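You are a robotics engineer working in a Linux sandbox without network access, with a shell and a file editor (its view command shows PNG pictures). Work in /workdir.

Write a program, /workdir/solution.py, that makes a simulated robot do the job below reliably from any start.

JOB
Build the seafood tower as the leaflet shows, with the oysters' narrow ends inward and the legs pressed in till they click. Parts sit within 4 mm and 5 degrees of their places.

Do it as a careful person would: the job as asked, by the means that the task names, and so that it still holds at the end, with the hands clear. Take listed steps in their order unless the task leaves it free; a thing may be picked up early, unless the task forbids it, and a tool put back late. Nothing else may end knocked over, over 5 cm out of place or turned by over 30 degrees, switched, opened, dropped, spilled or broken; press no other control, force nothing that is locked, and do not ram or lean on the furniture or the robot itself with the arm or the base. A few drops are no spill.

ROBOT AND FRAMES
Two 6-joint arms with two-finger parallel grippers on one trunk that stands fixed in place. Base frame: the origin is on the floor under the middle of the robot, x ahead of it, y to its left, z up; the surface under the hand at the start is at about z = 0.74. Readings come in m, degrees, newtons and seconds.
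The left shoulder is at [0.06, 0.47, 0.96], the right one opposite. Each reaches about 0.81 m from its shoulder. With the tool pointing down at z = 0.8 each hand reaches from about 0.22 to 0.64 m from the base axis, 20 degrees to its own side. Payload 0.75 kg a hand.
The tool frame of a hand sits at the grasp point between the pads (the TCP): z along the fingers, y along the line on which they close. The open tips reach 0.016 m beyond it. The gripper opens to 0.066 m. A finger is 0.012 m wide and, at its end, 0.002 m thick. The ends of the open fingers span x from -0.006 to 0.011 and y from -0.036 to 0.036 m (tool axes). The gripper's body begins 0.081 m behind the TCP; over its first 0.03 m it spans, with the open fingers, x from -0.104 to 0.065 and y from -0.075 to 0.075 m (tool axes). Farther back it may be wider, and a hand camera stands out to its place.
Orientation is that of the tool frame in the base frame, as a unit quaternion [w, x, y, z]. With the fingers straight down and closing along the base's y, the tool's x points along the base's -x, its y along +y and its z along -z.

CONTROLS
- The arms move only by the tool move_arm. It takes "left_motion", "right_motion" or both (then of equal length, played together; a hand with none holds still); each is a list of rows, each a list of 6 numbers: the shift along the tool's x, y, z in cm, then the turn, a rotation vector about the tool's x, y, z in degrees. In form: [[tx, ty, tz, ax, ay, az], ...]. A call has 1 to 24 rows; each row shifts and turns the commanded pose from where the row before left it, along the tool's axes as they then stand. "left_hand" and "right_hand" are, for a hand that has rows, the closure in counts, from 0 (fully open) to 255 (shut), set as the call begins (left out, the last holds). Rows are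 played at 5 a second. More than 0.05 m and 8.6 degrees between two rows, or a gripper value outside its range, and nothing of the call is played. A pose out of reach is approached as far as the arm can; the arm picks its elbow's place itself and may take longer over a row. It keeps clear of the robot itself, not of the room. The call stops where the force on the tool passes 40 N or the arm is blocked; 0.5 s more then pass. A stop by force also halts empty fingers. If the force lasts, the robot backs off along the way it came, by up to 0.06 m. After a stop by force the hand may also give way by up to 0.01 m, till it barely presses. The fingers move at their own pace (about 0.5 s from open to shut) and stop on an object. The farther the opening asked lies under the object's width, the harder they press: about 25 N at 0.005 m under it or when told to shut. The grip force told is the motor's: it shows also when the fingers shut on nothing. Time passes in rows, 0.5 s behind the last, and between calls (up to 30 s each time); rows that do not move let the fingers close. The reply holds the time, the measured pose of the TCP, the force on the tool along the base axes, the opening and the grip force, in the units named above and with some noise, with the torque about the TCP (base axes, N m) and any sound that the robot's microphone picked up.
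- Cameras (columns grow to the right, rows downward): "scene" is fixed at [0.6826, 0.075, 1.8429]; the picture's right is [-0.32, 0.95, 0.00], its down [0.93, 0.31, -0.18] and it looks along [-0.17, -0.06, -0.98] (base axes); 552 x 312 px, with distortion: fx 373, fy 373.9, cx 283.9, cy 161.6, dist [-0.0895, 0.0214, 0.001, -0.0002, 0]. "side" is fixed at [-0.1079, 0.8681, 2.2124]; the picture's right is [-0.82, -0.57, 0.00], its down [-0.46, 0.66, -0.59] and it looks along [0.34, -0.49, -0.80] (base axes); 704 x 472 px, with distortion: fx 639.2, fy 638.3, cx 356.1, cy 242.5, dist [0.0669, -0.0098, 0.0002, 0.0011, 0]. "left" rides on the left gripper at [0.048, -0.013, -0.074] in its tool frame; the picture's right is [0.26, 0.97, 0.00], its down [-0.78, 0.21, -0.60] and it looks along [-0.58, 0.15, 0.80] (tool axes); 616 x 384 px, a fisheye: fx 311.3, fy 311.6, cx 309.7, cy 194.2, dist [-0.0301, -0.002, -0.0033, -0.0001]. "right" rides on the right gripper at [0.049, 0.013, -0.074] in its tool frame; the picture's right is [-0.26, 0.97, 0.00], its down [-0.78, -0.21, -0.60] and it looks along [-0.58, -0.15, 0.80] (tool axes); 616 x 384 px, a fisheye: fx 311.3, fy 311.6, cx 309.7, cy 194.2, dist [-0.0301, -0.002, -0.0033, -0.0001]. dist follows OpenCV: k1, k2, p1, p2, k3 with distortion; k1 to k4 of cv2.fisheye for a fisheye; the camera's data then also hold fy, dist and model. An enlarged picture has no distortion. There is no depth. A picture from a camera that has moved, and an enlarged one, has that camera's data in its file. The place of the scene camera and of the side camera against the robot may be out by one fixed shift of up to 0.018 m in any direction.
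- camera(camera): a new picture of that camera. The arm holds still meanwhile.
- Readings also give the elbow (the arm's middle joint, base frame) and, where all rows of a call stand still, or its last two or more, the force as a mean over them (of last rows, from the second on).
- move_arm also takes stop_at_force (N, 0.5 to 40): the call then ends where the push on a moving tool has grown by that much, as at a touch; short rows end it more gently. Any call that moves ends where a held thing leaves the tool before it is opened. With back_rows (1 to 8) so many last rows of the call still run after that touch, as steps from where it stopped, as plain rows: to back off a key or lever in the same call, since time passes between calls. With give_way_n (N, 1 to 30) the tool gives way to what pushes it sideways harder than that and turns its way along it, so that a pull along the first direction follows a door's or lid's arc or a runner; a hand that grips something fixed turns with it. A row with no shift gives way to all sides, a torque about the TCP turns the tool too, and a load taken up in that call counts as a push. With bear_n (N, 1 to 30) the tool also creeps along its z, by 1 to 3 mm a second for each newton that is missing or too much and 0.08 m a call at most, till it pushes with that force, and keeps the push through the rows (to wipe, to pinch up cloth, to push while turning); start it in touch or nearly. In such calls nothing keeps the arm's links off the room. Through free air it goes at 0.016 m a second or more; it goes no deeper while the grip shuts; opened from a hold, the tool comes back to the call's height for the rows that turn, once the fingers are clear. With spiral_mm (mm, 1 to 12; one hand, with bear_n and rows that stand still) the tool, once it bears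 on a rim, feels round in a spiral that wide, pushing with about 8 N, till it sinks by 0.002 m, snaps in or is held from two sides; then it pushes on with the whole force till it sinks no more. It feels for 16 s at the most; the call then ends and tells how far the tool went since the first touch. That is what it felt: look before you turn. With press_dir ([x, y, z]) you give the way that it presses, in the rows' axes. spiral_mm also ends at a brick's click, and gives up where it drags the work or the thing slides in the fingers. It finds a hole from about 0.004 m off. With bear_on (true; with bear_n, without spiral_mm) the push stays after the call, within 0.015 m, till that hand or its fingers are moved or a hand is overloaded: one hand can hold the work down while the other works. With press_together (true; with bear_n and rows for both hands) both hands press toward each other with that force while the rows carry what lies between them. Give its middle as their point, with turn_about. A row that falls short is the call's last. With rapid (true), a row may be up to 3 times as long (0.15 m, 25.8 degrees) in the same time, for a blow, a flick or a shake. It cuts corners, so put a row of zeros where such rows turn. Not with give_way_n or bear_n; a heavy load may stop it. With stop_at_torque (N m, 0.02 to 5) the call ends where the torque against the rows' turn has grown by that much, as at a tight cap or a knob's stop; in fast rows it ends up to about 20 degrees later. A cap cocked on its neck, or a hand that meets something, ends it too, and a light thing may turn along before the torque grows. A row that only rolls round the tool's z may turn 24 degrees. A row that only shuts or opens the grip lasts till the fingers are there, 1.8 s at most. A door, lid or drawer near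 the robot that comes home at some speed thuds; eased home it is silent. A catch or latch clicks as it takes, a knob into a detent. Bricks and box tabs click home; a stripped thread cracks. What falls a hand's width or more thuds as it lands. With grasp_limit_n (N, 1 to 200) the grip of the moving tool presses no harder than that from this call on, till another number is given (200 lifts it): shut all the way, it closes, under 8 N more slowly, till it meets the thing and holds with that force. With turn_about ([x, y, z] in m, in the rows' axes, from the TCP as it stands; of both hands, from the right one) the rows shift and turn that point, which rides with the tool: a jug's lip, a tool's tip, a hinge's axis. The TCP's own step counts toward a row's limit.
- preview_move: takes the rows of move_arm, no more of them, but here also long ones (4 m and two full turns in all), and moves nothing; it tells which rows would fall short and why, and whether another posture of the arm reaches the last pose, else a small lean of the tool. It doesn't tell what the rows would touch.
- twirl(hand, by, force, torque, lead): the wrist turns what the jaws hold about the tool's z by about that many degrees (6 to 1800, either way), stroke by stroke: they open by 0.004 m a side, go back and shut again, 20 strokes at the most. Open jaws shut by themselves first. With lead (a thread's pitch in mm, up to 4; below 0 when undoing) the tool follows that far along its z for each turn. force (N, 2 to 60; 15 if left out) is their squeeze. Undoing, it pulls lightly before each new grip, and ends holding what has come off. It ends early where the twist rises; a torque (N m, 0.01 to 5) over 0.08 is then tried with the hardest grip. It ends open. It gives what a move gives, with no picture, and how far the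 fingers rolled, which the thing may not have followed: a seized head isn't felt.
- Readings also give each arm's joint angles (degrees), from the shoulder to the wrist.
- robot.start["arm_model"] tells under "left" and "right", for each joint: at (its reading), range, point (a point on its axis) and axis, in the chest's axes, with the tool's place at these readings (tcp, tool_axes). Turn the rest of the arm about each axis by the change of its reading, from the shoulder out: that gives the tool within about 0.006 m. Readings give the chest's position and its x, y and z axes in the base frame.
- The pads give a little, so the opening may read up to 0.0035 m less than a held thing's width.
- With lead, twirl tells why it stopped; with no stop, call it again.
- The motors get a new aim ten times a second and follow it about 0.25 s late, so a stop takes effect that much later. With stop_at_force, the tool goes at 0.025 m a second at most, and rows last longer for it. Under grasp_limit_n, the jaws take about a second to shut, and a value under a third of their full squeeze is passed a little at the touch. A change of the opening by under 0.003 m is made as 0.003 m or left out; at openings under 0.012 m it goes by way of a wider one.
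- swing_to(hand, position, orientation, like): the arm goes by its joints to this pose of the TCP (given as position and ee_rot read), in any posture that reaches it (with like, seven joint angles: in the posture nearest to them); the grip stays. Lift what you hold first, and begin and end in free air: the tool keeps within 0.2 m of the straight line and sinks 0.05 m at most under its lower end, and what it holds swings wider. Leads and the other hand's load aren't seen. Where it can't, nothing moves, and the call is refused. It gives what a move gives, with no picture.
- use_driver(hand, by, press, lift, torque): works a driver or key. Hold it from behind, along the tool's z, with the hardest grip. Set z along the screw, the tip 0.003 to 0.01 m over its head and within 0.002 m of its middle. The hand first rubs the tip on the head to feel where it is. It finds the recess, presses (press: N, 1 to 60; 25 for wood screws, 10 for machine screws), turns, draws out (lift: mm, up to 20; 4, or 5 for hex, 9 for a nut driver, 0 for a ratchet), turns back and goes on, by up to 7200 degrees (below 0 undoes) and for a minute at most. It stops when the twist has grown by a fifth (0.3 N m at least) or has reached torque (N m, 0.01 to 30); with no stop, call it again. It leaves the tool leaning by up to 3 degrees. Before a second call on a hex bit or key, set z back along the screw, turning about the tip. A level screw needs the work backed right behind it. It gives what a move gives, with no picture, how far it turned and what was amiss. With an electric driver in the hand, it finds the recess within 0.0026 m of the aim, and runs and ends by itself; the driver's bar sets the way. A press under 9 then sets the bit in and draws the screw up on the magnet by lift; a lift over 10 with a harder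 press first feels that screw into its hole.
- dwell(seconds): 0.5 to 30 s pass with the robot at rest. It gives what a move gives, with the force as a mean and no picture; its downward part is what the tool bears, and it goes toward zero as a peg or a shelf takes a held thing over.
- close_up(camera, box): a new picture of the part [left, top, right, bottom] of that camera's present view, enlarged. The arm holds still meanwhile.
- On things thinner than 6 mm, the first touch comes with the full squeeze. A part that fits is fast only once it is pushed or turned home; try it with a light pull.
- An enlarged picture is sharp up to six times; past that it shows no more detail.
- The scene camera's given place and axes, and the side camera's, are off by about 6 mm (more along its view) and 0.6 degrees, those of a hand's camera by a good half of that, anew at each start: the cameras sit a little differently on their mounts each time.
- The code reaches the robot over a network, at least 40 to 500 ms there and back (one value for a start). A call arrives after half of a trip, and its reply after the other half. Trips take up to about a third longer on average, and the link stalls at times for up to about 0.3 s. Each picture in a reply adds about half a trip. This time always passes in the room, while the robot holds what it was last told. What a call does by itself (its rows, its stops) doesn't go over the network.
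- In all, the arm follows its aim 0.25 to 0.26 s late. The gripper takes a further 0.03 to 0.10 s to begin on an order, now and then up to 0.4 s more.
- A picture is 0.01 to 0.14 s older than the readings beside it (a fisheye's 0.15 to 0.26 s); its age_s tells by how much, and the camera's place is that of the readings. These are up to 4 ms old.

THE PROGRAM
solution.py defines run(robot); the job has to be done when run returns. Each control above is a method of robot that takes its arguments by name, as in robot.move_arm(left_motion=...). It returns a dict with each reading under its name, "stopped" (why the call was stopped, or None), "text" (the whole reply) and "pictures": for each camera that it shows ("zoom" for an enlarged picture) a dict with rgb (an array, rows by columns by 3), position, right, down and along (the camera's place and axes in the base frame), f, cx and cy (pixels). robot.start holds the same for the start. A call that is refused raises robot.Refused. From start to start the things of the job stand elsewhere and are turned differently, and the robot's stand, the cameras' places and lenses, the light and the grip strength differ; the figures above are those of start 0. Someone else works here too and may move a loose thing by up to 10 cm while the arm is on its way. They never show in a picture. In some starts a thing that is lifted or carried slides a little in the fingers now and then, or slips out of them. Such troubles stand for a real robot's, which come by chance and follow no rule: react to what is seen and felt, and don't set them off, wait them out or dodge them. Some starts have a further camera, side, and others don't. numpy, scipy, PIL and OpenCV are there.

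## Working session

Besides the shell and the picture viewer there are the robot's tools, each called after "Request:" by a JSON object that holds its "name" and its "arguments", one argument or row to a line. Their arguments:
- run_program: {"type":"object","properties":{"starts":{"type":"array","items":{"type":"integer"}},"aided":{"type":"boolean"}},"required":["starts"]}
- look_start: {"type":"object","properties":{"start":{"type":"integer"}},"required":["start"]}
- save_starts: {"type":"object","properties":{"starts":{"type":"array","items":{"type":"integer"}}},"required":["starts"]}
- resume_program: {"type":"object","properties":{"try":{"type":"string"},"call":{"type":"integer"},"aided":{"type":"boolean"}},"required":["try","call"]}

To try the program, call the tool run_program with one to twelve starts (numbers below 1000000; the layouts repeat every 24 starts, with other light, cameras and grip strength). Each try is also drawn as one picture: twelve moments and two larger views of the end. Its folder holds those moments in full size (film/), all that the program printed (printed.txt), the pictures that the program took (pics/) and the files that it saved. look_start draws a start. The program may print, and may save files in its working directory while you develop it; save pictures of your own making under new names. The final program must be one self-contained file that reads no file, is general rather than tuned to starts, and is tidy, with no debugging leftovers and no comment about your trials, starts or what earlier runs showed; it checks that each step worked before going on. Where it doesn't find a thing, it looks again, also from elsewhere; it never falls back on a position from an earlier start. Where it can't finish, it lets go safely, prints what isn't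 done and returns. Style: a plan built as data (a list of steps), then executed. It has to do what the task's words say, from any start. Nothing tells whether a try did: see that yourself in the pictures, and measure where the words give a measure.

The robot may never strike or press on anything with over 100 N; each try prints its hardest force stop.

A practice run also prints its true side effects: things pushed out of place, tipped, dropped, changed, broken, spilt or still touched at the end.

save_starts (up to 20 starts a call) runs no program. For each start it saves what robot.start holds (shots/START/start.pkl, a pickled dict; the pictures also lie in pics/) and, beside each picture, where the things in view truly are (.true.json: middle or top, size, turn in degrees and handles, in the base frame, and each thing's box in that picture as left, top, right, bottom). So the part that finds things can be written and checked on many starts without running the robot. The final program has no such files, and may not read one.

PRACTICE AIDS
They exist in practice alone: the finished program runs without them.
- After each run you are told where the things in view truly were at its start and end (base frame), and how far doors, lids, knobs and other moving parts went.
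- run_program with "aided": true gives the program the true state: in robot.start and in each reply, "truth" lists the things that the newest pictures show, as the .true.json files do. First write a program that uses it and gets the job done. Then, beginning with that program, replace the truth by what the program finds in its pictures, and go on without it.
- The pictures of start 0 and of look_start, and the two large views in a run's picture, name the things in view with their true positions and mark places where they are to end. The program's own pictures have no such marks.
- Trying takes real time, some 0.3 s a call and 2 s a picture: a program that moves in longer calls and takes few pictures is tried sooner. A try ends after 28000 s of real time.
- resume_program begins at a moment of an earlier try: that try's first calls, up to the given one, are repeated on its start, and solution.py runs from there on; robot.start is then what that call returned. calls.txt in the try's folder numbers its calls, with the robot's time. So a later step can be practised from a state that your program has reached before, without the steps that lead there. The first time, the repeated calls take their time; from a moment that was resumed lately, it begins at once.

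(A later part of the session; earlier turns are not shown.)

```bash
cd /workdir/dev; cat src/p4_arm.py src/p5_room.py
```

```text
# ---------------------------------------------------------------- arms

OPENING = 0.066
GIVE_PER_TORQUE = np.array([0.25, 0.25, 0.25, 0.5, 0.5, 0.5]) * DEG
FINGER = np.array([(-3.5, -0.5, 17), (9.5, -0.5, 17), (-3.5, 2.5, 17), (9.5, 2.5, 17),
                   (-24, -0.5, -52), (30, -0.5, -52), (-24, 25, -52), (30, 25, -52)]) * MM


def friction_lags(angles):
    """How far friction keeps each joint's reading off its command, while it turns down and while it turns up.
    The shoulder's grows with the weight that it bears."""
    lever = UPPER_ARM * np.sin(angles[1] + ELBOW_OFFSET) + 0.6 * FOREARM * np.sin(angles[1] + angles[2])
    return np.array([[0.23, 3.9 * lever - 0.25, 0.35, 0.15, 0.2, 0.27],
                     [-0.23, 1.3 * lever - 0.85, -0.35, -0.15, -0.1, -0.27]]) * DEG


def fingers(gap, corners=FINGER):
    return [(corners + [0, gap / 2, 0]) * [1, side, 1] for side in (1, -1)]


def finger_outline(gap):
    edges = [((3.9, 0, 15.8), (-0.4, 0, 15.8), (0, 0, 1), 6), ((-2.1, 0, 13.8), (-8, 0, -24.2), (-1, 0, 0), 14),
             ((9.1, 0.8, 13.7), (15.65, 10.25, -14.2), (0.7, 0.7, 0), 14)]
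    return [Line("dark", *(np.array([start, end]) * MM + [0, gap / 2, 0]) * [1, side, 1],
                 np.multiply(out, [1, side, 1]), count) for start, end, out, count in edges for side in (1, -1)]


class Arm:
    """One arm, moved in true poses: it undoes the errors of its readings and its joints' friction."""

    def __init__(self, robot, hand):
        self.robot, self.hand = robot, hand
        self.offsets, self.shift = np.zeros(6), np.zeros(3)
        self.sounds = ""
        self.hear(robot.start)
        self.command = self.angles - friction_lags(self.angles).mean(0)
        self.balance = white_balance(robot.start["pictures"][hand]["rgb"])
        self.told_mount = inverse(self.reading) @ View(robot.start["pictures"][hand], self.balance).frame
        self.mount = self.told_mount
        self.parked = False

    def hear(self, reply):
        w, x, y, z = reply[f"{self.hand}_ee_rot"]
        self.reading = pose(reply[f"{self.hand}_position"], Rotation.from_quat([x, y, z, w]).as_matrix())
        self.gap, self.force = reply[f"{self.hand}_finger_gap"], np.array(reply[f"{self.hand}_force"])
        self.sounds += str(reply.get("heard", ""))

    @property
    def angles(self):
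        return joints_for(self.hand, self.reading)

    @property
    def frame(self):
        return self.tool_at(self.angles)

    def tool_at(self, angles):
        return shifted(forward(self.hand, angles + self.offsets), self.shift)

    def joints(self, tools):
        tools = np.array(tools)
        tools[..., :3, 3] -= self.shift
        return joints_for(self.hand, tools) - self.offsets

    def reaches(self, tools):
        joints = self.joints(tools)
        return ((joints > JOINT_LOW) & (joints < JOINT_HIGH)).all(-1)

    def within_reach(self, tool):
        """The pose, drawn level toward the shoulder if it lies too far out."""
        wrist = wrist_of(tool) - self.shift - SHOULDER[self.hand]
        excess = np.hypot(*wrist[:2]) - np.sqrt(max(LONGEST_REACH ** 2 - wrist[2] ** 2, 0.01))
        return shifted(tool, -max(excess, 0) * unit(wrist * [1, 1, 0]))

    def route(self, *tools, start=None, step=0.04):
        """Poses from where the hand is through the given ones: straight, or by the joints if the wrist can't."""
        poses = [self.frame if start is None else start]
        for tool in tools:
            way = glide(poses[-1], tool, step)
            joints = self.joints(poses[-1:] + way)
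            wrist = joints[1:-1, 3:]
            if (wrist < JOINT_LOW[3:]).any() or (wrist > JOINT_HIGH[3:]).any() or np.abs(np.diff(joints, axis=0)).max() > 2:
                change = joints[-1] - joints[0]
                count = int(np.hypot(np.linalg.norm(change[:3]) * 0.5 / step, np.linalg.norm(change[3:]) / (7 * DEG))) + 1
                way = [self.tool_at(joints[0] + share * change) for share in eased(count)]
            poses += way
        return poses[1:]

    def slopes(self, angles):
        """How the grasp point moves with each joint."""
        tips = [self.tool_at(angles + 1e-5 * axis)[:3, 3] for axis in np.eye(7, 6)]
        return (np.array(tips[:6]) - tips[6]).T / 1e-5

    def send(self, rows, gap=None, **options):
        """Plays rows. Tells whether the robot's own body was in the way."""
        if gap is not None:
            options[f"{self.hand}_hand"] = int(np.clip(round(255 * (1 - gap / OPENING)), 0, 255))
        reply = self.robot.move_arm(**{f"{self.hand}_motion": np.array(rows, float).tolist()}, **options)
        self.hear(reply)
        self.parked = False
        if reply["stopped"]:
            self.command = self.angles
            raise Trouble(f"the {self.hand} arm {reply['stopped']}")
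        return "meet the robot's body" in reply["text"]

    def rows_to(self, command):
        step = inverse(forward(self.hand, self.command)) @ forward(self.hand, command)
        parts = int(max(np.linalg.norm(step[:3, 3]) / 0.049, np.linalg.norm(turn_of(step[:3, :3])) / 0.148)) + 1
        turn, self.command = turn_of(step[:3, :3]) / parts, command
        return [np.r_[spin(-turn * i) @ step[:3, 3] / parts * 100, turn / DEG] for i in range(parts)]

    def follow(self, aims, trust=1.0, push=0.0):
        """Goes through joint angles. Each joint's command leads by its friction, and by its share of a push
        straight down. Without a push the lead is taken back at the end, or the arm would creep on.
        Trust is the part of the miss at the end that is made up for in the next move."""
        now, rows = self.angles, []
        load = GIVE_PER_TORQUE * (self.slopes(now).T @ (-push * UP))
        for aim in aims:
            down, up = friction_lags(aim)
            neutral = aim + load - (down + up) / 2
            rows += self.rows_to(neutral - (up - down) / 2 * np.tanh((aim - now) / (0.015 * DEG)))
            now = aim
        rows += [np.zeros(6)] if push else [np.zeros(6)] * 3 + self.rows_to(neutral)
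        if any(self.send(chunk) for chunk in np.array_split(rows, (len(rows) + 23) // 24)):
            self.command = self.angles - friction_lags(self.angles).mean(0)
            if np.linalg.norm((self.frame - self.tool_at(now))[:3, 3]) > 4 * MM:
                raise Cramped(f"the {self.hand} arm would meet the robot's body")
        else:
            self.command = self.command + trust * (self.angles - now)

    def go(self, *tools, step=0.04, trust=1.0):
        self.follow(self.joints(self.route(*map(self.within_reach, tools), step=step)), trust)

    def creep(self, tool):
        """A short step. Every move lands a little off by chance, so only half of its miss is trusted."""
        self.go(tool, trust=0.5)
        return self.frame[:3, 3] - tool[:3, 3]

    def settle(self, tool, within, tries, weights=(1, 1, 1)):
        """Creeps to a pose till the readings agree with it. Gives the distance that is left."""
        for _ in range(tries):
            miss = np.linalg.norm(self.creep(tool) * weights)
            if not within < miss < 12 * MM:
                break
        return miss

    def grip(self, gap, force=200):
        self.send(np.zeros((1, 6)), gap, grasp_limit_n=force)

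    def clasp(self, force=200):
        """Shuts the fingers and waits till they stand still."""
        self.grip(0, force)
        for _ in range(3):
            before = self.gap
            self.send(np.zeros((1, 6)))
            if before - self.gap < 0.6 * MM:
                break

    def look(self):
        """A picture of the hand's camera, at its true place and without the fingers."""
        reply = self.robot.camera(camera=self.hand)
        self.sounds += str(reply.get("heard", ""))
        view = View(reply["pictures"][self.hand], self.balance)
        self.reading = view.frame @ inverse(self.told_mount)
        view.frame = self.frame @ self.mount
        view.number = self.robot.pictures  # dev
        return view.without([carry(self.frame, finger) for finger in fingers(self.gap)])

    def find_fingers(self, views):
        """Learns where the camera sits on the hand, from pictures of the open fingers."""
        views = [view.seen_at(self.told_mount) for view in views]
        for view in views:
            view.clear = np.ones_like(view.clear)
        fit = Fit(views, finger_outline(self.gap), np.eye(4), (4, 4, 4, 0.05, 0.05, 0.05), 9 * MM)
        note("fingers", self.hand, fit.frame[:3, 3] / MM, fit.share)  # dev
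        if fit.good(0.35):
            self.mount = inverse(fit.frame) @ self.told_mount
        return fit.good(0.35)

    def calibrate(self, sightings, target):
        """Learns the readings' errors from (reading, pose of the target in the camera's frame) pairs."""
        marks = oval(0, 0, 20, 100, count=4)
        likely = np.r_[np.array([2, 0.7, 0.7, 4, 4, 4]) * DEG, np.array([20, 20, 6]) * MM, [0.3 * DEG] * 3]
        joints = [joints_for(self.hand, reading) for reading, _ in sightings]

        def misses(x):
            mount = pose(rotation=spin(x[9:])) @ self.mount
            gaps = [carry(shifted(forward(self.hand, angles + x[:6]), x[6:9]) @ mount @ seen, marks) - carry(target, marks)
                    for angles, (_, seen) in zip(joints, sightings)]
            return np.r_[np.ravel(gaps) / (0.7 * MM), x / likely]

        result = least_squares(misses, np.zeros(12), x_scale=likely)
        self.offsets, self.shift = result.x[:6], result.x[6:9]
        note("calibration", self.hand, self.offsets / DEG, self.shift / MM, result.x[9:] / DEG, np.abs(result.fun[:-12]).reshape(-1, 12).max(1) * .7)  # dev
        return pose(rotation=spin(result.x[9:])) @ self.mount


# ---------------------------------------------------------------- planning

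TABLE = 0.74
CELL = 2 * MM
MAP_CORNER, MAP_SHAPE = np.array([-0.1, -0.95]), (950, 600)


def box_surface(low, high, spacing=14):
    lines = [np.linspace(a, b, int((b - a) / spacing) + 2) for a, b in zip(low, high)]
    points = np.stack(np.meshgrid(*lines), -1).reshape(-1, 3)
    return points[((points == low) | (points == high)).any(1)] * MM


# The rail, the large camera, the wrist and the small camera, each with some room to spare.
HAND_BODY = np.vstack([box_surface((-25, -79, -108), (26, 79, -72), 17), box_surface((-112, -29, -143), (-56, 29, -90), 19),
                       box_surface((-38, -38, -235), (38, 38, -112), 20)]
                      + [unit(box_surface((-1, -1, -1), (1, 1, 1), 2)) * 0.016 + (0.051, y, -0.08) for y in (-0.013, 0.013)])
FINGER_SURFACE = np.array([(FINGER[a] * (1 - s) + FINGER[b] * s) * (1 - t) + (FINGER[a + 4] * (1 - s) + FINGER[b + 4] * s) * t
                           for a, b in ((0, 1), (2, 3)) for s in np.linspace(0, 1, 4)
                           for t in (0, 0.07, 0.15, 0.25, 0.37, 0.5, 0.65, 0.82, 1)]) - 1 * MM * UP


@cache
def hand_points(gap):
    return np.vstack([HAND_BODY, *fingers(gap, FINGER_SURFACE)])


def cells_of(points):
    return np.clip(((points[..., :2] - MAP_CORNER) / CELL).round().astype(np.int32), 0, np.array(MAP_SHAPE[::-1]) - 1)


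def disc(radius):
    return cv2.getStructuringElement(cv2.MORPH_ELLIPSE, (2 * round(radius / CELL) + 1,) * 2)


class Room:
    """How high things stand on the table: pared down a little, as they are, with some room round them and
    with much. The robot's trunk begins at front; the arms keep clear of it by themselves on their way."""

    def __init__(self, groups, front):
        tight = np.full(MAP_SHAPE, TABLE, np.float32)
        for bodies in groups:
            heights = np.zeros(MAP_SHAPE, np.float32)
            for body in bodies:
                cv2.fillConvexPoly(heights, cv2.convexHull(cells_of(body)), body[:, 2].max())
            tight = np.maximum(tight, heights)
        self.tight = tight
        self.maps = [cv2.erode(tight, disc(2 * MM)) - 2 * MM, tight] + [cv2.dilate(tight, disc(r * MM)) for r in (4, 12)]
        for heights in self.maps[:2]:
            cv2.rectangle(heights, *cells_of(np.array([(-1, -0.2), (front, 0.2)])).tolist(), 2, -1)

    def clearances(self, tools, points):
        """For each map and each pose, how far the pose's points stay above things."""
        tools = np.asarray(tools, np.float32)
        x, y, z = np.moveaxis(tools[..., :3, :] @ np.c_[points, np.ones(len(points))].T.astype(np.float32), -2, 0)
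        column, row = (((v - np.float32(corner - CELL / 2)) / np.float32(CELL)).astype(np.int32)
                       for v, corner in zip((x, y), MAP_CORNER))
        cells = row * MAP_SHAPE[1] + column
        return np.array([(z - heights.take(cells, mode="clip")).min(-1) for heights in self.maps])


PITCHES = np.r_[np.arange(0, 30, 5), np.arange(30, 56, 2.5)]
PICK_PLAY, RELEASE_PLAY = 15 * MM, 7 * MM
HOP_COST = 70
LEANS = [(0, 0), (0, 3), (0, -3), (0, 6), (0, -6), (3, 0), (-3, 0), (3, 3), (3, -3), (-3, 3), (-3, -3)]


@cache
def grasps_of(kind):
    """Tool poses in the frame of a part, how awkward each is, and the width that each closes on.
    A leg is only taken so that the camera sees its foot."""
    grasps, costs, widths = [], [], []
    for twist, grip, width, cost in kind.holds:
        for pitch in PITCHES if kind is LEG else np.r_[PITCHES, -PITCHES[1:13]]:
            for roll in (0, -5, 5, -10, 10) if kind.period == 2 * np.pi and not cost else (0,):
                rotation = downward(twist * DEG, pitch * DEG, roll * DEG)
                steep = max(abs(pitch) - 25, 0) * MM * (kind is OYSTER)
                rise = (abs(np.sin(roll * DEG)) * width / 3 + 0.016 * (np.cos(pitch * DEG) - 1)
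                        + 0.006 * abs(np.sin(pitch * DEG)) + 0.3 * steep)
                inward = -0.6 * steep * unit(rotation[:, 2] * [1, 1, 0])
                grasps.append(pose(grip + rise * UP + inward - 3 * MM * rotation[:, 0], rotation))
                costs.append(cost + 0.02 * pitch ** 2 + 0.3 * abs(pitch) + 12 * max(pitch - 45, 0)
                             + 0.45 * roll ** 2 + 1.5 * abs(roll))
                widths.append(width)
    return np.array(grasps), np.array(costs), np.array(widths)


def awkwardness(arm, room, tools, gap, grazing=np.inf):
    """What it costs to have the hand at these poses: infinite where it can't be. A nearly straight elbow
    is imprecise. Grazing is the cost of just touching something."""
    costs = np.full(len(tools), np.inf)
    joints = arm.joints(tools) / DEG
    spare = np.minimum(joints - JOINT_LOW / DEG, JOINT_HIGH / DEG - joints).min(1)
    able = np.flatnonzero(spare > 1.5)
    touching = room.clearances(tools[able], hand_points(round(min(gap, OPENING), 3))) < 0
    costs[able] = (np.maximum(12 - spare[able], 0) + 0.04 * np.maximum(50 - joints[able, 2], 0) ** 2
                   + np.where(touching.T, [np.inf, grazing, 25, 6], 0).sum(1))
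    return costs


class Planner:
    """The cheapest way of a part to one of its goals. Where no one grasp serves at both ends, the way leads
    over resting places, at which either hand takes the part anew. Grasps like those tried before cost more."""

    def __init__(self, arms, room, kind, goals, rests, tried=()):
        self.arms, self.room, self.kind, self.goals, self.rests = arms, room, kind, np.array(goals), np.array(rests)
        self.grasps, strain, self.widths = grasps_of(kind)
        self.strain = np.tile(strain, (len(arms), 1))
        for arm, grasp in tried:
            self.strain[arms.index(arm)] += 30 * (turn_between(self.grasps, grasp) < 9 * DEG)

    def costs_at(self, frames, play):
        """For each pose of the part, the cost of each grasp of each arm."""
        costs = np.zeros((len(frames), len(self.arms), len(self.grasps))) + self.strain / 2
        for i, frame in enumerate(frames):
            for j, arm in enumerate(self.arms):
                for width in set(self.widths):
                    some = self.widths == width
                    costs[i, j, some] += awkwardness(arm, self.room, frame @ self.grasps[some], width + play)
        return costs.reshape(len(frames), -1)

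    @cached_property
    def direct(self):
        return self.costs_at(self.goals, RELEASE_PLAY).min(0)

    @cached_property
    def relayed(self):
        """The cost of going on from each grasp, and from each resting place."""
        resting, onward = self.costs_at(self.rests, PICK_PLAY), self.direct
        for _ in range(2):
            further = HOP_COST + (resting + onward).min(1)
            onward = np.minimum(self.direct, (resting + further[:, None]).min(0))
        return onward, np.minimum(further, 20 * HOP_COST)

    def grasp_at(self, start):
        """The arm, grasp and width with which to take the part up."""
        taking = self.costs_at([start], PICK_PLAY)[0]
        costs = taking + self.direct
        if costs.min() > HOP_COST and self.kind is not LEG:
            costs = taking + self.relayed[0]
        if np.isinf(costs.min()):
            raise Trouble(f"there is no way to move the {self.kind.name}")
        hand, choice = divmod(costs.argmin(), len(self.grasps))
        note("plan", self.kind.name, self.arms[hand].hand, round(np.arcsin(self.grasps[choice][2, 0]) / DEG), round(np.arcsin(self.grasps[choice][2, 1]) / DEG), taking[costs.argmin()], costs.min())  # dev
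        return self.arms[hand], self.grasps[choice], self.widths[choice]

    def stop_for(self, arm, held, final=True):
        """Where to put down a part that sits so in the hand, and whether that is a goal. The part may lean
        a little there, unless it has a mate."""
        leans = LEANS[:1] if self.kind.depth else LEANS
        grasp = inverse(held)
        turns = np.array([pose(rotation=spin(grasp[:3, :2] @ lean * DEG)) @ grasp for lean in leans])

        def best(stops, onward):
            tools = (stops[:, None] @ turns).reshape(-1, 4, 4)
            costs = awkwardness(arm, self.room, pose(2 * MM * UP) @ tools, arm.gap + RELEASE_PLAY, 45)
            turn = turn_between(tools, arm.frame)
            costs += 3 * turn + 8 * (turn > 9 * DEG) + (onward[:, None] + 3 * np.abs(leans).sum(1)).ravel()
            return costs.min(), tools[costs.argmin()] @ held

        cost, target = best(self.goals, np.zeros(len(self.goals))) if final else (np.inf, None)
        if np.isinf(cost) or (cost > HOP_COST + 20 and not self.kind.depth):
            other_cost, other = best(self.rests, self.relayed[1] * final)
            if other_cost < cost:
                note("hop", False, other_cost, other[:3, 3])  # dev
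                return other, False
        if np.isinf(cost):
            raise Trouble(f"there is nowhere to put the {self.kind.name}")
        note("hop", True, cost)  # dev
        return target, True
```

```bash
cd /workdir/dev; cat src/p6_job.py
```

```text
# ---------------------------------------------------------------- the scene

class Thing:
    """A part, with its pose on whatever carries it: another part, a hand, or (None) the table."""

    def __init__(self, kind, frame, carrier=None):
        self.kind, self.step = kind, None
        self.taken_from, self.gripped, self.located = frame, 0.0, False
        self.put(frame, carrier)

    def put(self, frame, carrier):
        self.carrier, self.local = carrier, inverse(carrier.frame) @ frame if carrier else frame

    @property
    def frame(self):
        return self.carrier.frame @ self.local if self.carrier else self.local

    @property
    def held(self):
        return isinstance(self.carrier, Arm)

    @property
    def slipped(self):
        return self.carrier.gap < 0.55 * self.gripped

    def bodies(self):
        return [carry(self.frame, body) for body in self.kind.solids]


# Likely errors of a pose: mm along and degrees about its axes.
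ROUGH = (20, 20, 20, 5, 5, 5)
FOUND = (6, 6, 2.5, 1.5, 1.5, 10)
LYING = (6, 6, 2.5, 1, 1, 10)
STANDING = (3, 3, 2, 0.5, 0.5, 1)
UPRIGHT = (8, 8, 0.7, 0.01, 0.01, 0.01)
WOBBLY = (0.5, 0.5, 1.5, 3, 3, 0.01)
HELD = (3, 3, 3, 5, 5, 5)
HELD_ROD = (1.5, 1.5, 2, 4, 4, 0.01)
BED_HEIGHT = {PLATTER: 20 * MM, DISH: 10.5 * MM}
BED_RADIUS = {PLATTER: 141 * MM, DISH: 84 * MM}
TRAY, TALLEST = TABLE + 3 * MM, 0.15
STAND_FRONT, STAND_TOP, TRUNK_FRONT = 0.197, 0.785, 0.142
AROUND = oval(0, 0, 0, 10, count=6)
# Points to look at, ahead of the platter and to the hand's side, and the spin of the hand for each.
SWEEP = [[(-0.06, 0.32, 0), (0.1, 0.32, 0)], [(0, 0.42, 70), (0.2, 0.3, -45)], [(-0.1, 0.24, -60), (0.1, 0.24, -90)],
         [(0.18, 0.42, 20), (-0.1, 0.42, 30)], [(0, 0.05, 0), (0, 0.3, 120)], [(0.05, 0.55, 0)]]


class Scene:
    """Knows what stands where, takes the hands about among it, and looks."""

    def __init__(self, robot, counts):
        self.robot, self.counts = robot, counts
        self.arms = [Arm(robot, hand) for hand in ("right", "left")]
        self.things, self.platter, self.surveyed = [], None, False
        self.bare = np.zeros(MAP_SHAPE, bool)
        self.caution = 0.0

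    def of_kind(self, kind):
        return [thing for thing in self.things if thing.kind is kind]

    def load_of(self, arm):
        return next((thing for thing in self.things if thing.carrier is arm), None)

    def lacking(self):
        return [kind for kind, count in self.counts.items() if len(self.of_kind(kind)) < count]

    def nearest_arm(self, frame):
        return min(self.arms, key=lambda arm: np.linalg.norm(frame[:3, 3] - SHOULDER[arm.hand]) + bool(self.load_of(arm)))

    def room(self, without=None):
        """The room, between the robot's stand and the leaning leaflet. Till the survey ends, all may be tall."""
        x, y = self.platter.frame[:2, 3]
        groups = [thing.bodies() for thing in self.things if thing is not without and not thing.held]
        slab = np.array([(0, -1, 0), (2, -1, 0), (2, 0, 0), (0, 0, 0)])
        groups.append([slab + [x + 0.23 + 0.018 * i, y + 0.2, TABLE + 0.05 * (i + 1)] for i in range(6)])
        over_stand = pose((0.25, 0, 0.78), downward(0))
        margin = self.caution + max(0.25 - forward(arm.hand, arm.joints(over_stand))[0, 3] for arm in self.arms)
        groups.append([slab * [-1, 2, 1] + [STAND_FRONT + margin, 1, STAND_TOP + self.caution]])
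        if not self.surveyed:
            groups.append([slab * 3 + [-1, 1, TABLE + TALLEST]])
        return Room(groups, TRUNK_FRONT + margin)

    def floors(self):
        """What a part may lie on, the highest first, with the height of each."""
        dishes = sorted(self.of_kind(DISH) + [self.platter], key=lambda dish: -dish.frame[2, 3])
        return [(dish, dish.frame[2, 3] + BED_HEIGHT[dish.kind]) for dish in dishes if not dish.held] + [(None, TRAY)]

    def floor_under(self, frame):
        return next(floor for floor, height in self.floors() if floor is None or (
            apart(floor.frame, frame) < BED_RADIUS[floor.kind] and frame[2, 3] > height - 12 * MM))

    def rests(self, room, thing):
        """Free places where a thing can wait for another grasp: its own, and those that suit both arms best."""
        centre, rated = self.platter.frame[:3, 3], []
        footprint = np.vstack([oval(0, 0, 0, (thing.kind.radius / MM + 3) * share, count=24) for share in (0.2, 0.6, 1)])
        bare = cv2.morphologyEx(self.bare.astype(np.uint8), cv2.MORPH_CLOSE, disc(4 * MM))
        spare = cv2.distanceTransform(bare, cv2.DIST_L2, 5) * CELL
        for x in np.arange(-0.24, 0.24, 0.008):
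            for y in np.arange(-0.24, 0.3, 0.008):
                on_platter = np.hypot(x, y) < BED_RADIUS[PLATTER]
                spot = centre + [x, y, BED_HEIGHT[PLATTER] * on_platter]
                columns, rows = cells_of(footprint + spot).T
                margin = 1 if on_platter else spare[tuple(cells_of(spot)[::-1])] - thing.kind.radius
                if room.tight[rows, columns].max() < spot[2] + MM and margin > 9 * MM:
                    reach = max(np.linalg.norm(spot - shoulder) for shoulder in SHOULDER.values())
                    rated.append((reach + 6 * max(18 * MM - margin, 0), *spot))
        spots = np.reshape(sorted(rated), (-1, 4))[:, 1:]
        chosen = [(thing.taken_from if thing.held else thing.frame)[:3, 3]]
        for spot in [] if thing.kind.depth else spots:
            if len(chosen) < 7 and all(np.linalg.norm(spot - other) > 0.025 for other in chosen):
                chosen.append(spot)
        return [pose(spot, rot_z(yaw)) for spot in chosen for yaw in (ROUND[::4] if thing.kind in (POT, LEMON) else ROUND)]

    # ------------------------------------------------------------ moving

    def travel(self, arm, tool, gap=None):
        """Takes a hand to a pose, once the other hand is out of the way."""
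        for other in self.arms:
            if other is not arm:
                self.park(other)
        self.cross(arm, arm.within_reach(tool), gap)

    def park(self, arm):
        if not arm.parked:
            self.cross(arm, pose((0.33, 0.44 * SIDE[arm.hand], 0.99 + 0.03 * bool(self.load_of(arm))), downward(0)))
            arm.parked = True

    def cross(self, arm, tool, gap=None):
        """Goes up, across and down, as low as is safe."""
        room, start, load = self.room(), arm.frame, self.load_of(arm)
        points = hand_points(round(max(arm.gap, gap or 0), 3))
        if load:
            points = np.vstack([points] + [carry(load.local, body) for body in load.kind.solids])
        for height in np.arange(min(start[2, 3], tool[2, 3]), 1.2, 0.01):
            over = [arm.within_reach(raised(end, max(height - end[2, 3], 0))) for end in (start, tool)]
            across = np.array([over[0]] + arm.route(*over, start=over[0], step=0.015))
            if arm.reaches(across[1:]).all() and room.clearances(across, points)[3].min() > 8 * MM:
                corners = [over[0]] * bool(height > start[2, 3]) + [over[1]] * bool(height > tool[2, 3])
                arm.go(*corners, tool)
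                if gap and abs(gap - arm.gap) > 2 * MM:
                    arm.grip(gap)
                return
        raise Trouble(f"no free way for the {arm.hand} hand")

    # ------------------------------------------------------------ looking

    def look_at(self, arm, point, distance, spin=0, lean=0, tip=20, unhidden=False):
        """Looks at a point from the free pose that comes nearest to the given spin and lean of the hand, if asked
        with nothing in the line of sight. The hand is tipped so that the camera looks more nearly straight down."""
        aim = unit(np.array([-0.4, 0.1 * SIDE[arm.hand], 0.9]))
        heading, room = bearing(arm.hand, point), self.room()
        line = arm.mount[:3, 3] + np.arange(0, distance - 0.035, 0.008)[:, None] * aim
        options = [(s, t) for s in range(-165, 166, 15) for t in range(-30, 51, 5)]
        options.sort(key=lambda option: abs(option[0] - spin) + 2.5 * abs(option[1] - lean))
        for extra, strict in [(0, True)] * unhidden + [(extra, False) for extra in (0, 0.05, 0.1, 0.2)]:
            for s, t in options:
                rotation = downward(heading, t * DEG) @ rot_z(s * DEG) @ rot_y(tip * DEG)
                tool = pose(point - rotation @ (aim * (distance + extra) + arm.mount[:3, 3]), rotation)
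                if (arm.reaches(tool) and room.clearances(tool, hand_points(OPENING)).min() > 15 * MM
                        and not (strict and min(room.clearances(shifted(tool, side), line)[3] for side in AROUND) < 0)):
                    self.travel(arm, tool)
                    return arm.look()
        raise Trouble("no place to look from")

    def measure(self, view, thing, slack, reach=6 * MM, guess=None, hidden=(), outline=None):
        """Fits a thing to a view, leaving out what may stand in front of it."""
        guess, outline = thing.frame if guess is None else guess, outline or thing.kind.outline
        level = guess[2, 3] + outline[0].points[0, 2] + 12 * MM
        hidden = [*hidden] + [body for other in self.things if other is not thing
                              for body in other.bodies() if body[:, 2].max() > level]
        hidden += [carry(guess, DISH.solids[1])] * (thing.kind is DISH)
        if thing.kind is LEG and slack in (FOUND, LYING):
            slack = UPRIGHT
        fit = Fit([view.without(hidden)], outline, guess, slack, reach, inverse(thing.local)[:3, 3] * thing.held)
        note_fit(view, hidden, thing.kind, guess, slack, reach, fit)  # dev
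        return fit

    def find_platter(self, views):
        """The platter's pose in the view that shows it best, or None."""
        fits = [Fit([view], PLATTER.outline, guess, ROUGH, 12 * MM) for view in views
                for _, guess in search(view, PLATTER.face, np.array([0.45, 0, TABLE]), 0.45,
                                       np.arange(-60, 60, 4) * DEG, PLATTER.grain, 2)]
        best = max(fits, key=lambda fit: fit.matched * fit.share)
        return best.frame if best.good(0.4, 80) else None

    def spot(self, view, kind, centre, half):
        """Notes the loose things of a kind that show round centre, the clearest first."""
        view = view.without([body for thing in self.things if thing.kind is not kind or thing.step
                             for body in thing.bodies() if np.ptp(body[:, 0]) < 0.1])
        candidates = []
        for floor, height in self.floors()[0 if self.surveyed and not kind.depth else -1:]:
            middle = np.array([*(centre if floor is None else floor.frame[:3, 3])[:2], height])
            if np.abs(middle - centre)[:2].max() > half + 0.1:
                continue
            yaws = np.arange(-kind.period / 2, kind.period / 2, 6 * DEG) if kind.period else [0.0]
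            for score, guess in search(view, kind.face, middle, half if floor is None else 0.15, yaws, kind.grain, 14):
                if score > 0.25 and (kind is DISH or self.floor_under(raised(guess, 0.02 * (floor is None))) is floor):
                    fit = Fit([view], kind.outline, guess, UPRIGHT if kind is LEG else FOUND, 2.5 * kind.grain + 2 * MM)
                    candidates.append((fit.matched * fit.share, flat(*fit.frame[:2, 3], height, yaw_of(fit.frame)), floor))
        seen = []
        for _, frame, floor in sorted(candidates, key=lambda candidate: -candidate[0]):
            known = [thing for thing in self.of_kind(kind) if apart(thing.frame, frame) < 25 * MM]
            thing = known[0] if known else Thing(kind, frame, floor)
            if thing.step or thing in seen:
                continue
            fit = self.measure(view, thing, FOUND, 3 * MM, frame, [body for other in seen for body in other.bodies()])
            steep = unit(view.frame[:3, 3] - frame[:3, 3])[2] > 0.72
            if steep and fit.shown > 0.75 and fit.good(kind.sure - 0.15 * bool(floor)):
                thing.put(levelled(fit.frame), floor)
                seen.append(thing)
                self.things += [thing] * (not known)

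    def note_bare_table(self, view):
        """Marks where the table round the platter shows its own colour."""
        image, clear, points = view.on_plane(self.platter.frame[:3, 3], 0.32, CELL)
        blue = clear & is_colour(image, "counter")
        if blue.sum() > 500:
            red, yellow = tint(image)
            blue &= np.hypot(red - np.median(red[blue]), yellow - np.median(yellow[blue])) < 0.15
            cells = cells_of(points[blue])
            self.bare[cells[:, 1], cells[:, 0]] = True

    def calibrate(self, arm):
        """Learns an arm's errors from pictures of the platter out of different postures."""
        centre = self.platter.frame[:3, 3]
        toward = (SHOULDER[arm.hand] - centre) * [1, 1, 0]
        point = centre + unit(toward) * max(np.linalg.norm(toward) - 0.58, 0.02)
        views, sightings = [], []
        for spin, lean, distance in [(0, 0, 0.32), (-80, 0, 0.26), (-15, 30, 0.3), (80, 0, 0.26), (20, -20, 0.26),
                                     (-45, 10, 0.3), (45, 10, 0.3), (0, 10, 0.36)]:
            view = self.look_at(arm, point, distance, spin, lean, tip=0)
            fit = Fit([view], PLATTER.outline, self.platter.frame, ROUGH, 10 * MM)
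            if not fit.good(0.7, 100):
                guess = self.find_platter([view])
                if guess is None:
                    continue
                thirds = wrap(yaw_of(self.platter.frame) - yaw_of(guess)) / PLATTER.period
                if abs(thirds - round(thirds)) > 0.125:
                    continue
                fit = Fit([view], PLATTER.outline, guess @ flat(0, 0, 0, PLATTER.period * round(thirds)), ROUGH, 4 * MM)
            note_fit(view, [], PLATTER, self.platter.frame, ROUGH, 10 * MM, fit)  # dev
            if fit.good(0.55, 100):
                views.append(view)
                sightings.append((arm.reading, inverse(view.frame) @ fit.frame))
                self.note_bare_table(view.seen_at(self.platter.frame @ inverse(sightings[-1][1])))
                arm.calibrate(sightings, self.platter.frame)
                if len(views) >= 5 and arm.find_fingers(views):
                    arm.mount = arm.calibrate(sightings, self.platter.frame)
                    return
        raise Trouble(f"the {arm.hand} hand's camera does not show the platter well")

    def survey(self, kinds):
        """Looks over the table till all parts of these kinds are found."""
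        for arm, (x, y, spin) in [(arm, stop) for stops in SWEEP for arm in self.arms[::-1] for stop in stops]:
            wanted = [kind for kind in self.lacking() if kind in kinds]
            if not wanted:
                return
            point = self.platter.frame[:3, 3] + [x, y * SIDE[arm.hand], 0]
            view = self.look_at(arm, point, 0.33, spin * SIDE[arm.hand])
            for kind in wanted:
                self.spot(view, kind, point, 0.25)
            note("survey", arm.hand, x, y, [kind.name for kind in self.lacking()])  # dev

    def get_ready(self):
        pictures = self.robot.start["pictures"]
        frame = self.find_platter([View(picture, white_balance(picture["rgb"])) for picture in pictures.values()])
        if frame is None:
            raise Trouble("the platter is not to be seen")
        self.platter = Thing(PLATTER, flat(*frame[:2, 3], TABLE, yaw_of(frame)))
        self.things.append(self.platter)
        for arm in self.arms:
            self.calibrate(arm)
        self.survey(self.lacking())
        self.surveyed = True

    def recheck(self, arm, view, thing):
        """Finds a thing anew in a view from near by."""
        fit = self.measure(view, thing, LYING, 12 * MM if thing.kind is LEG else 8 * MM)
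        if not fit.good(0.55, 12):
            self.lose(arm, thing, view)
            raise Trouble(f"the {thing.kind.name} was not where it had been")
        thing.put(fit.frame, thing.carrier)

    def lose(self, arm, thing, view=None):
        """Forgets a thing and looks for it round the place where it was."""
        floor = self.floor_under(thing.frame)
        point = np.array([*thing.frame[:2, 3], floor.frame[2, 3] if floor else TABLE])
        self.things.remove(thing)
        if view:
            self.spot(view, thing.kind, point, 0.15)
        for spin in (0, 75, -75):
            if thing.kind in self.lacking():
                self.spot(self.look_at(arm, point, 0.27, spin, unhidden=True), thing.kind, point, 0.2)

    def locate(self, arm, base, spin=0):
        """Finds the platter or the dish anew from above, even if it has been moved. Gives the view."""
        for turn in (0, 70, -70):
            view = self.look_at(arm, base.frame[:3, 3], 0.3 if base is self.platter else 0.2, spin + turn)
            fit = self.measure(view, base, FOUND, 8 * MM)
            if not fit.good(0.6, 60):
                rim = base.kind.outline[len(base.kind.face):][:1]
                middle = search(view, rim, base.frame[:3, 3], 0.14, [0.0], base.kind.grain, 1)[0][1]
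                fit = max((self.measure(view, base, FOUND, 8 * MM, middle @ flat(0, 0, 0, yaw_of(base.frame) + yaw))
                           for yaw in np.arange(-56, 57, 7) * DEG), key=lambda fit: fit.matched)
            if fit.good(0.5, 60):
                base.put(levelled(fit.frame), base.carrier)
                return view.seen_at(base.frame @ inverse(fit.frame) @ view.frame)
        raise Trouble(f"the {base.kind.name} is not to be found")

    def sight(self, view, base):
        """Where the platter or the dish is for the hand that took this view. If too little of it shows,
        or it has just been located, that is where it was."""
        fit = self.measure(view, base, STANDING, 6 * MM)
        if fit.good(0.33, 15):
            return fit.frame
        if fit.open < 40 or base.located:
            return base.frame
        self.locate(self.nearest_arm(base.frame), base)
        base.located = True
        raise Trouble(f"the {base.kind.name} did not show where it should")

    def feel(self, view, thing):
        """Learns how a thing sits in the hand. Tells whether it showed."""
        if thing.slipped:
            raise Trouble(f"the {thing.kind.name} has slipped out of the fingers")
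        slack, outline = (HELD_ROD, LEG_FOOT) if thing.kind is LEG else (HELD, None)
        fit = self.measure(view, thing, slack, 8 * MM, outline=outline)
        if not fit.good(0.55, 10):
            twists = np.arange(-45, 46, 15) if thing.kind.period == 2 * np.pi else [0]
            guesses = [raised(thing.carrier.frame @ pose(rotation=rot_y(pivot * DEG)) @ thing.local, -slid)
                       @ flat(0, 0, 0, twist * DEG)
                       for slid in (0, 7 * MM) for pivot in (0, -12, 12, -25, 25) for twist in twists]
            other = max((self.measure(view, thing, slack, 6 * MM, guess, outline=outline) for guess in guesses),
                        key=lambda fit: fit.matched)
            fit = other if other.matched > 1.25 * fit.matched and other.share > 0.55 else fit
        if fit.good(0.4, 10):
            note("held", (inverse(thing.frame) @ fit.frame)[:3, 3] / MM, turn_of((inverse(thing.frame) @ fit.frame)[:3, :3]) / DEG)  # dev
            thing.put(fit.frame, thing.carrier)
        return fit.good(0.4, 10)
```

```bash
cd /workdir/dev; cat src/p7_job.py
```

```text
# ---------------------------------------------------------------- the job

TOLERANCE = np.array([4 * MM, 5 * DEG])
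PIN_FORCES = (8, 15, 21, 26, 30, 33)
# Aims to try in turn for a peg that won't go in: mm toward the camera and across.
DITHER = [(0, 0), (0, 0), (2.5, 0), (-2.5, 0), (0, 2.5), (0, -2.5), (4, 0), (-4, 0)]


class Job(Scene):
    """The skills that the plan's steps call on."""

    def __init__(self, robot, plan):
        parts = [step.kind for step in plan if step.kind]
        super().__init__(robot, {kind: parts.count(kind) for kind in sorted(set(parts), key=lambda kind: -kind.radius)})
        self.plan, self.passed = plan, set()
        self.tries, self.taken = dict.fromkeys(plan, 0), {step: [] for step in plan}

    def undone(self):
        done = self.passed | {thing.step for thing in self.things}
        return [step for step in self.plan if step not in done]

    def work(self):
        """Takes the first step that is not done, again and again. A check may find earlier ones undone."""
        self.get_ready()
        while self.undone():
            step = self.undone()[0]
            self.tries[step] += 1
            if self.tries[step] > 20:
                raise Trouble(f"gave up on: {step}")
            try:
                getattr(self, step.skill)(step)
            except Trouble as trouble:
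                print(f"{step}: {trouble}")
                note("TROUBLE", trouble)  # dev
                self.recover(trouble)
            checkpoint(self, step)  # dev

    def recover(self, trouble):
        """Notes what the hands still hold after a mishap, and looks for what they have lost."""
        self.caution += 8 * MM * isinstance(trouble, Cramped)
        for arm in self.arms:
            thing = self.load_of(arm)
            if thing:
                arm.hear(self.robot.dwell(seconds=1))
                if thing.slipped:
                    thing.put(thing.frame, None)
                    arm.grip(OPENING / 2)
                    self.lose(arm, thing)

    def finish(self):
        """Puts back what a hand still holds, and takes the hands clear."""
        for arm in sorted(self.arms, key=lambda arm: arm.parked) if self.platter else []:
            thing = self.load_of(arm)
            try:
                if thing:
                    self.set_down(thing, self.bring(thing, self.planner(thing, [thing.taken_from]), final=False)[0])
                self.park(arm)
            except Trouble as trouble:
                print(f"the {arm.hand} hand could not be cleared: {trouble}")

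    # ------------------------------------------------------------ taking and putting

    def choose(self, kind):
        """A loose thing of a kind: one that is in a hand, else the nearest."""
        if all(thing.step for thing in self.of_kind(kind)):
            self.survey([kind])
        loose = [thing for thing in self.of_kind(kind) if not thing.step]
        if not loose:
            raise Trouble(f"no {kind.name} is to be found")
        return min(loose, key=lambda thing: apart(thing.frame, self.platter.frame) - thing.held)

    def planner(self, thing, goals, tried=()):
        room = self.room(thing)
        return Planner(self.arms, room, thing.kind, goals, self.rests(room, thing), tried)

    def pick(self, thing, arm, grasp, width, taken):
        kind, opening, expected = thing.kind, min(width + PICK_PLAY, OPENING), thing.frame
        back = flat(0, 0, -0.055)
        if kind is LEG:
            view = self.look_at(arm, carry(expected, LEG_SHOULDER), 0.14)
        else:
            self.travel(arm, levelled(expected) @ grasp @ back, opening)
            view = arm.look()
        self.recheck(arm, view, thing)
        if apart(thing.frame, expected) > 14 * MM or abs(wrap(yaw_of(thing.frame) - yaw_of(expected))) > 8 * DEG:
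            raise Trouble(f"the {kind.name} has moved")
        tool = levelled(thing.frame) @ grasp
        taken.append((arm, grasp))
        if kind is LEG:
            self.travel(arm, raised(tool, 0.095), opening)
            arm.go(raised(tool, 0.02))
        else:
            arm.settle(tool @ flat(0, 0, -0.024), 3 * MM, 2)
        arm.creep(tool @ flat(0, 0, -0.009))
        miss = arm.settle(tool, 1.8 * MM, 3)
        if miss > 3.5 * MM and opening > width + 8 * MM:
            arm.grip(width + 4 * MM)
            miss = arm.settle(tool, 1.8 * MM, 2)
        note("pick", miss / MM)  # dev
        if miss < 5 * MM:
            arm.clasp(kind.force)
        note("gap", arm.gap / MM)  # dev
        if miss >= 5 * MM or not 0.4 * width < arm.gap < width + 8 * MM:
            arm.grip(opening)
            self.back_off(arm)
            raise Trouble(f"the fingers did not get round the {kind.name}")
        thing.taken_from, thing.gripped = levelled(thing.frame), arm.gap
        thing.put(thing.frame, arm)
        arm.go(raised(arm.frame, 0.028), step=0.012)
        self.feel(arm.look(), thing)

    def bring(self, thing, planner, final=True):
        """Carries a thing over the best place for it. Gives its pose there, as this hand sees it, and whether
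        that is a goal. A thing that doesn't show in the hand is only taken to a resting place."""
        arm, view = thing.carrier, None
        for _ in range(5):
            target, at_goal = planner.stop_for(arm, thing.local, final)
            hover = raised(target @ inverse(thing.local), 0.02 + thing.kind.depth)
            if thing.kind is LEG:
                hover = shifted(hover, 0.022 * hover[:3, 1] + 0.02 * unit(hover[:3, 0] * [1, 1, 0]))
            hover = arm.within_reach(hover)
            if view and apart(hover, arm.frame) < 0.015 and turn_between(hover, arm.frame) < 10 * DEG:
                base = self.floor_under(target)
                if base and thing.kind is not DISH:
                    target = self.sight(view, base) @ inverse(base.frame) @ target
                return target, at_goal
            self.travel(arm, hover)
            view = arm.look()
            if not self.feel(view, thing):
                arm.go(raised(arm.frame, 0.04))
                view = arm.look()
                final &= self.feel(view, thing)
        raise Trouble(f"the {thing.kind.name} does not stay put in the hand")

    def lower(self, thing, target):
        """Brings a held thing straight down on a pose. Gives how far above it the thing was stopped."""
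        arm, depth = thing.carrier, thing.kind.depth
        tool = target @ inverse(thing.local)
        arm.creep(raised(tool, depth + 10 * MM))
        for _ in range(3):
            miss = arm.settle(raised(tool, depth + 4 * MM), 1.5 * MM, 3, (1, 1, 0.3))
            arm.go(raised(tool, depth - (3 * MM if depth else 1 * MM)), trust=0)
            note("place", miss / MM, (arm.frame - tool)[:3, 3] / MM)  # dev
            if depth or apart(arm.frame, tool) < 2 * MM:
                break
        height, stalls = arm.frame[2, 3] - tool[2, 3], 0
        while depth and height > 0.5 * MM and stalls < 2:
            arm.follow([arm.joints(raised(tool, max(height - 5 * MM, -2 * MM)))], trust=0, push=2.5 * stalls + 1)
            stalls = stalls + 1 if arm.frame[2, 3] - tool[2, 3] > height - 1.2 * MM else 0
            height = arm.frame[2, 3] - tool[2, 3]
            note("down", (arm.frame - tool)[:3, 3] / MM, arm.force[2])  # dev
        if depth:
            arm.follow([arm.joints(raised(tool, height - 0.5 * MM))], trust=0)
        return height

    def let_go(self, thing, frame):
        arm = thing.carrier
        thing.put(frame, self.floor_under(frame))
        for other in self.things:
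            other.located = False
        arm.grip(OPENING if thing.kind.depth else arm.gap + RELEASE_PLAY + 2 * MM)

    def back_off(self, arm):
        arm.go(arm.frame @ flat(0, 0, -0.03), arm.frame @ flat(0, 0, -0.055))

    def set_down(self, thing, target):
        arm = thing.carrier
        self.lower(thing, target)
        self.let_go(thing, flat(*thing.frame[:2, 3], target[2, 3], yaw_of(thing.frame)))
        self.back_off(arm)

    def fetch(self, step):
        """Takes a thing for a step one hop on its way. Gives it, with its pose at the goal once it hangs over that."""
        thing, base = self.choose(step.kind), self.of_kind(step.base)[0]
        goals = [base.frame @ step.place @ flat(0, 0, 0, turn) for turn in step.kind.turns]
        planner = self.planner(thing, goals, self.taken[step])
        if not thing.held:
            arm, grasp, width = planner.grasp_at(levelled(thing.frame))
            self.pick(thing, arm, grasp, width, self.taken[step])
        target, at_goal = self.bring(thing, planner)
        if not at_goal:
            self.set_down(thing, target)
            return thing, None
        if thing.kind.depth:
            toward, across = np.array(DITHER[(self.tries[step] - 1) % len(DITHER)]) * MM
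            target = shifted(target, toward * unit(thing.carrier.frame[:3, 0] * [1, 1, 0]) + across * thing.carrier.frame[:3, 1])
        return thing, target

    def misplacement(self, frame, step):
        """How far a pose on the step's base is off its place, as a part of what is allowed."""
        error = inverse(step.place) @ frame
        turn = abs(wrap(yaw_of(error), step.kind.period)) if step.kind.period else 0
        note("result", step.kind.name[:2], error[:3, 3] / MM, turn_of(error[:3, :3]) / DEG)  # dev
        return max([np.linalg.norm(error[:2, 3]), turn] / TOLERANCE)

    def in_place(self, thing, step):
        """Whether a thing lies well within what is allowed. Later tries may come out looser."""
        return (thing.carrier is self.of_kind(step.base)[0]
                and self.misplacement(thing.local, step) < min(0.63 + 0.035 * self.tries[step], 0.92))

    def verify(self, thing, step, arm=None):
        """Counts a step as done if a view from near by shows its thing in place: the view of the hand
        that has just let go of it, or a new one."""
        base, thing.step = self.of_kind(step.base)[0], None
        if arm:
            view = arm.look()
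        else:
            arm = self.nearest_arm(thing.frame)
            view = self.look_at(arm, thing.frame[:3, 3], 0.17, unhidden=True)
        seen = self.sight(view, base)
        self.recheck(arm, view, thing)
        thing.put(base.frame @ inverse(seen) @ thing.frame, base)
        if self.in_place(thing, step):
            thing.step = step

    # ------------------------------------------------------------ the steps

    def lay(self, step):
        """Lays a thing on its bed."""
        thing = self.choose(step.kind)
        if self.in_place(thing, step):
            self.verify(thing, step)
            return
        thing, target = self.fetch(step)
        if target is not None:
            arm = thing.carrier
            self.set_down(thing, target)
            self.verify(thing, step, arm)

    def plug(self, step):
        """Stands a leg in its socket and presses it in till it clicks."""
        leg, seat = self.choose(LEG), self.platter.frame @ step.place
        if leg.held or apart(leg.frame, seat) > 8 * MM:
            leg, seat = self.fetch(step)
            if seat is None:
                return
            self.insert(leg, levelled(seat))
        firm_presses = 0
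        for _ in range(4):
            if not any("snap" in arm.sounds or "click" in arm.sounds for arm in self.arms) and firm_presses < 2:
                firm_presses += self.press(leg)
            else:
                leg.put(self.platter.frame @ step.place, self.platter)
                leg.step = step
                return
        raise Trouble("the leg did not click")

    def insert(self, leg, seat):
        arm = leg.carrier
        for each in self.arms:
            each.sounds = ""
        height = self.lower(leg, seat)
        if height > 11 * MM:
            arm.go(raised(arm.frame, 0.035 - height), step=0.012)
            raise Trouble("the leg did not go into its socket")
        self.let_go(leg, raised(seat, 2 * MM))

    def press(self, leg):
        """The leg would slide through a grip on its rod, so the fingers take its pin and bear on its shoulder.
        Tells whether it bore the full force."""
        def on_shoulder(frame, rotation):
            return pose(carry(frame, LEG_SHOULDER) - rotation @ [(3 - 7 * rotation[2, 0]) * MM, 0, 16 * MM], rotation)

        grasps, strain, _ = grasps_of(LEG)
        tools, room = np.array([on_shoulder(leg.frame, grasp[:3, :3]) for grasp in grasps]), self.room(leg)
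        costs = np.array([awkwardness(arm, room, tools, OPENING / 2) + strain / 2 + 3 * turn_between(tools, arm.frame)
                          + 20 * arm.parked for arm in self.arms])
        if np.isinf(costs.min()):
            raise Trouble("the leg's top is out of reach")
        hand, choice = divmod(costs.argmin(), len(tools))
        arm, rotation = self.arms[hand], tools[choice, :3, :3]
        note("presser", arm.hand, round(np.arcsin(rotation[2, 0]) / DEG), costs.min())  # dev
        self.travel(arm, raised(tools[choice], 25 * MM), OPENING / 2)
        view = arm.look()
        upright_leg = self.sight(view, self.platter) @ leg.local
        fit = self.measure(view, leg, WOBBLY, guess=upright_leg)
        if not fit.good(0.4, 15):
            self.lose(arm, leg, view)
            raise Trouble("the leg does not stand in its socket")
        arm.creep(raised(on_shoulder(fit.frame, rotation), 10 * MM))
        arm.settle(raised(on_shoulder(fit.frame, rotation), 3 * MM), 1.5 * MM, 3)
        arm.clasp()
        tool, force = on_shoulder(upright_leg, rotation), 0
        note("pin", arm.gap / MM, (arm.frame - tool)[:3, 3] / MM)  # dev
        if 4 * MM < arm.gap < 10 * MM:
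            for force in PIN_FORCES:
                height = arm.frame[2, 3] - tool[2, 3]
                arm.follow([arm.joints(raised(tool, height - 1 * MM))], trust=0, push=force)
                note("press", force, (arm.frame - tool)[:3, 3] / MM, arm.force[2])  # dev
                if arm.sounds or height < -9 * MM or arm.force[2] > 33:
                    break
            force = arm.force[2]
            arm.follow([arm.joints(raised(tool, arm.frame[2, 3] - tool[2, 3]))], trust=0)
            note("off", (arm.frame - tool)[:3, 3] / MM, arm.force[2])  # dev
        arm.grip(OPENING / 2)
        return force > 28

    def mount(self, step):
        """Sets the dish's eyes over the legs' pins."""
        if not self.choose(DISH).held:
            self.locate(self.nearest_arm(self.choose(DISH).frame), self.platter)
        dish, target = self.fetch(step)
        if target is None:
            return
        arm = dish.carrier
        self.lower(dish, target)
        if not (self.feel(arm.look(), dish) and self.seated(dish.frame, target)):
            arm.go(raised(arm.frame, 0.025), step=0.012)
            raise Trouble("the dish did not come down over the pins")
        self.let_go(dish, dish.frame)
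        self.back_off(arm)
        self.recheck(arm, arm.look(), dish)
        if self.seated(dish.frame, target):
            dish.put(levelled(dish.frame), self.platter)
            dish.step = step

    def seated(self, frame, target):
        heights = carry(inverse(target) @ frame, oval(0, 0, 0, 103, count=3))[:, 2]
        note("seated", heights / MM, (inverse(target) @ frame)[:3, 3] / MM)  # dev
        return np.ptp(heights) < 6 * MM and heights.mean() < 6 * MM

    def check(self, step):
        """Looks whether all that lies on a base is still in place: from above, then from near by if in doubt."""
        base = self.of_kind(step.base)[0]
        doubtful = [thing for thing in self.things if thing.step and thing.step.skill == "lay" and thing.carrier is base]
        arm = next((arm for arm in self.arms if not arm.parked), self.nearest_arm(base.frame))
        for spin in (0, 90 * SIDE[arm.hand]):
            if doubtful:
                view = self.locate(arm, base, spin)
                for thing in list(doubtful):
                    fit = self.measure(view, thing, LYING)
                    if fit.shown > 0.7 and fit.good(0.55) and self.misplacement(inverse(base.frame) @ fit.frame, thing.step) < 0.75:
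                        doubtful.remove(thing)
        for thing in doubtful:
            self.tries[thing.step] += 3
            self.verify(thing, thing.step)
        if all(thing.step for thing in doubtful):
            self.passed.add(step)


# ---------------------------------------------------------------- the plan

class Step:
    """A skill, used on the platter or the dish: to put a part at a place (mm, degrees) on it, or to check it."""

    def __init__(self, skill, base, kind=None, at=(0, 0, 0), turn=0):
        self.skill, self.base, self.kind, self.turn = skill, base, kind, turn
        self.place = flat(0, 0, 0, turn * DEG) @ pose(np.array(at) * MM)

    def __str__(self):
        what = f"{self.kind.name} at {self.turn} degrees" if self.kind else "the parts"
        return f"{self.skill} {what} on the {self.base.name}"


PLAN = [
    Step("lay", PLATTER, POT, (0, 0, 20)),
    *[Step("lay", PLATTER, OYSTER, (95, 0, 20), turn) for turn in (330, 270, 30, 210, 90, 150)],
    Step("check", PLATTER),
    *[Step("lay", PLATTER, LEMON, (112, 0, 20), turn) for turn in (60, 300, 180)],
    Step("check", PLATTER),
    *[Step("plug", PLATTER, LEG, (103, 0, 18), turn) for turn in (0, 120, 240)],
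    Step("check", PLATTER),
    Step("mount", PLATTER, DISH, (0, 0, 131)),
    *[Step("lay", DISH, PRAWN, (53.2, 1.5, 10.5), turn) for turn in (0, 240, 120)],
    Step("check", DISH),
    *[Step("lay", DISH, MUSSEL, (51, 0, 10.5), turn) for turn in (300, 60, 180)],
    Step("check", DISH),
]


def run(robot):
    job = Job(robot, PLAN)
    try:
        job.work()
    except (Trouble, robot.Refused) as trouble:
        print(f"stopping: {trouble}")
    job.finish()
    for step in job.undone():
        print(f"not done: {step}")
```

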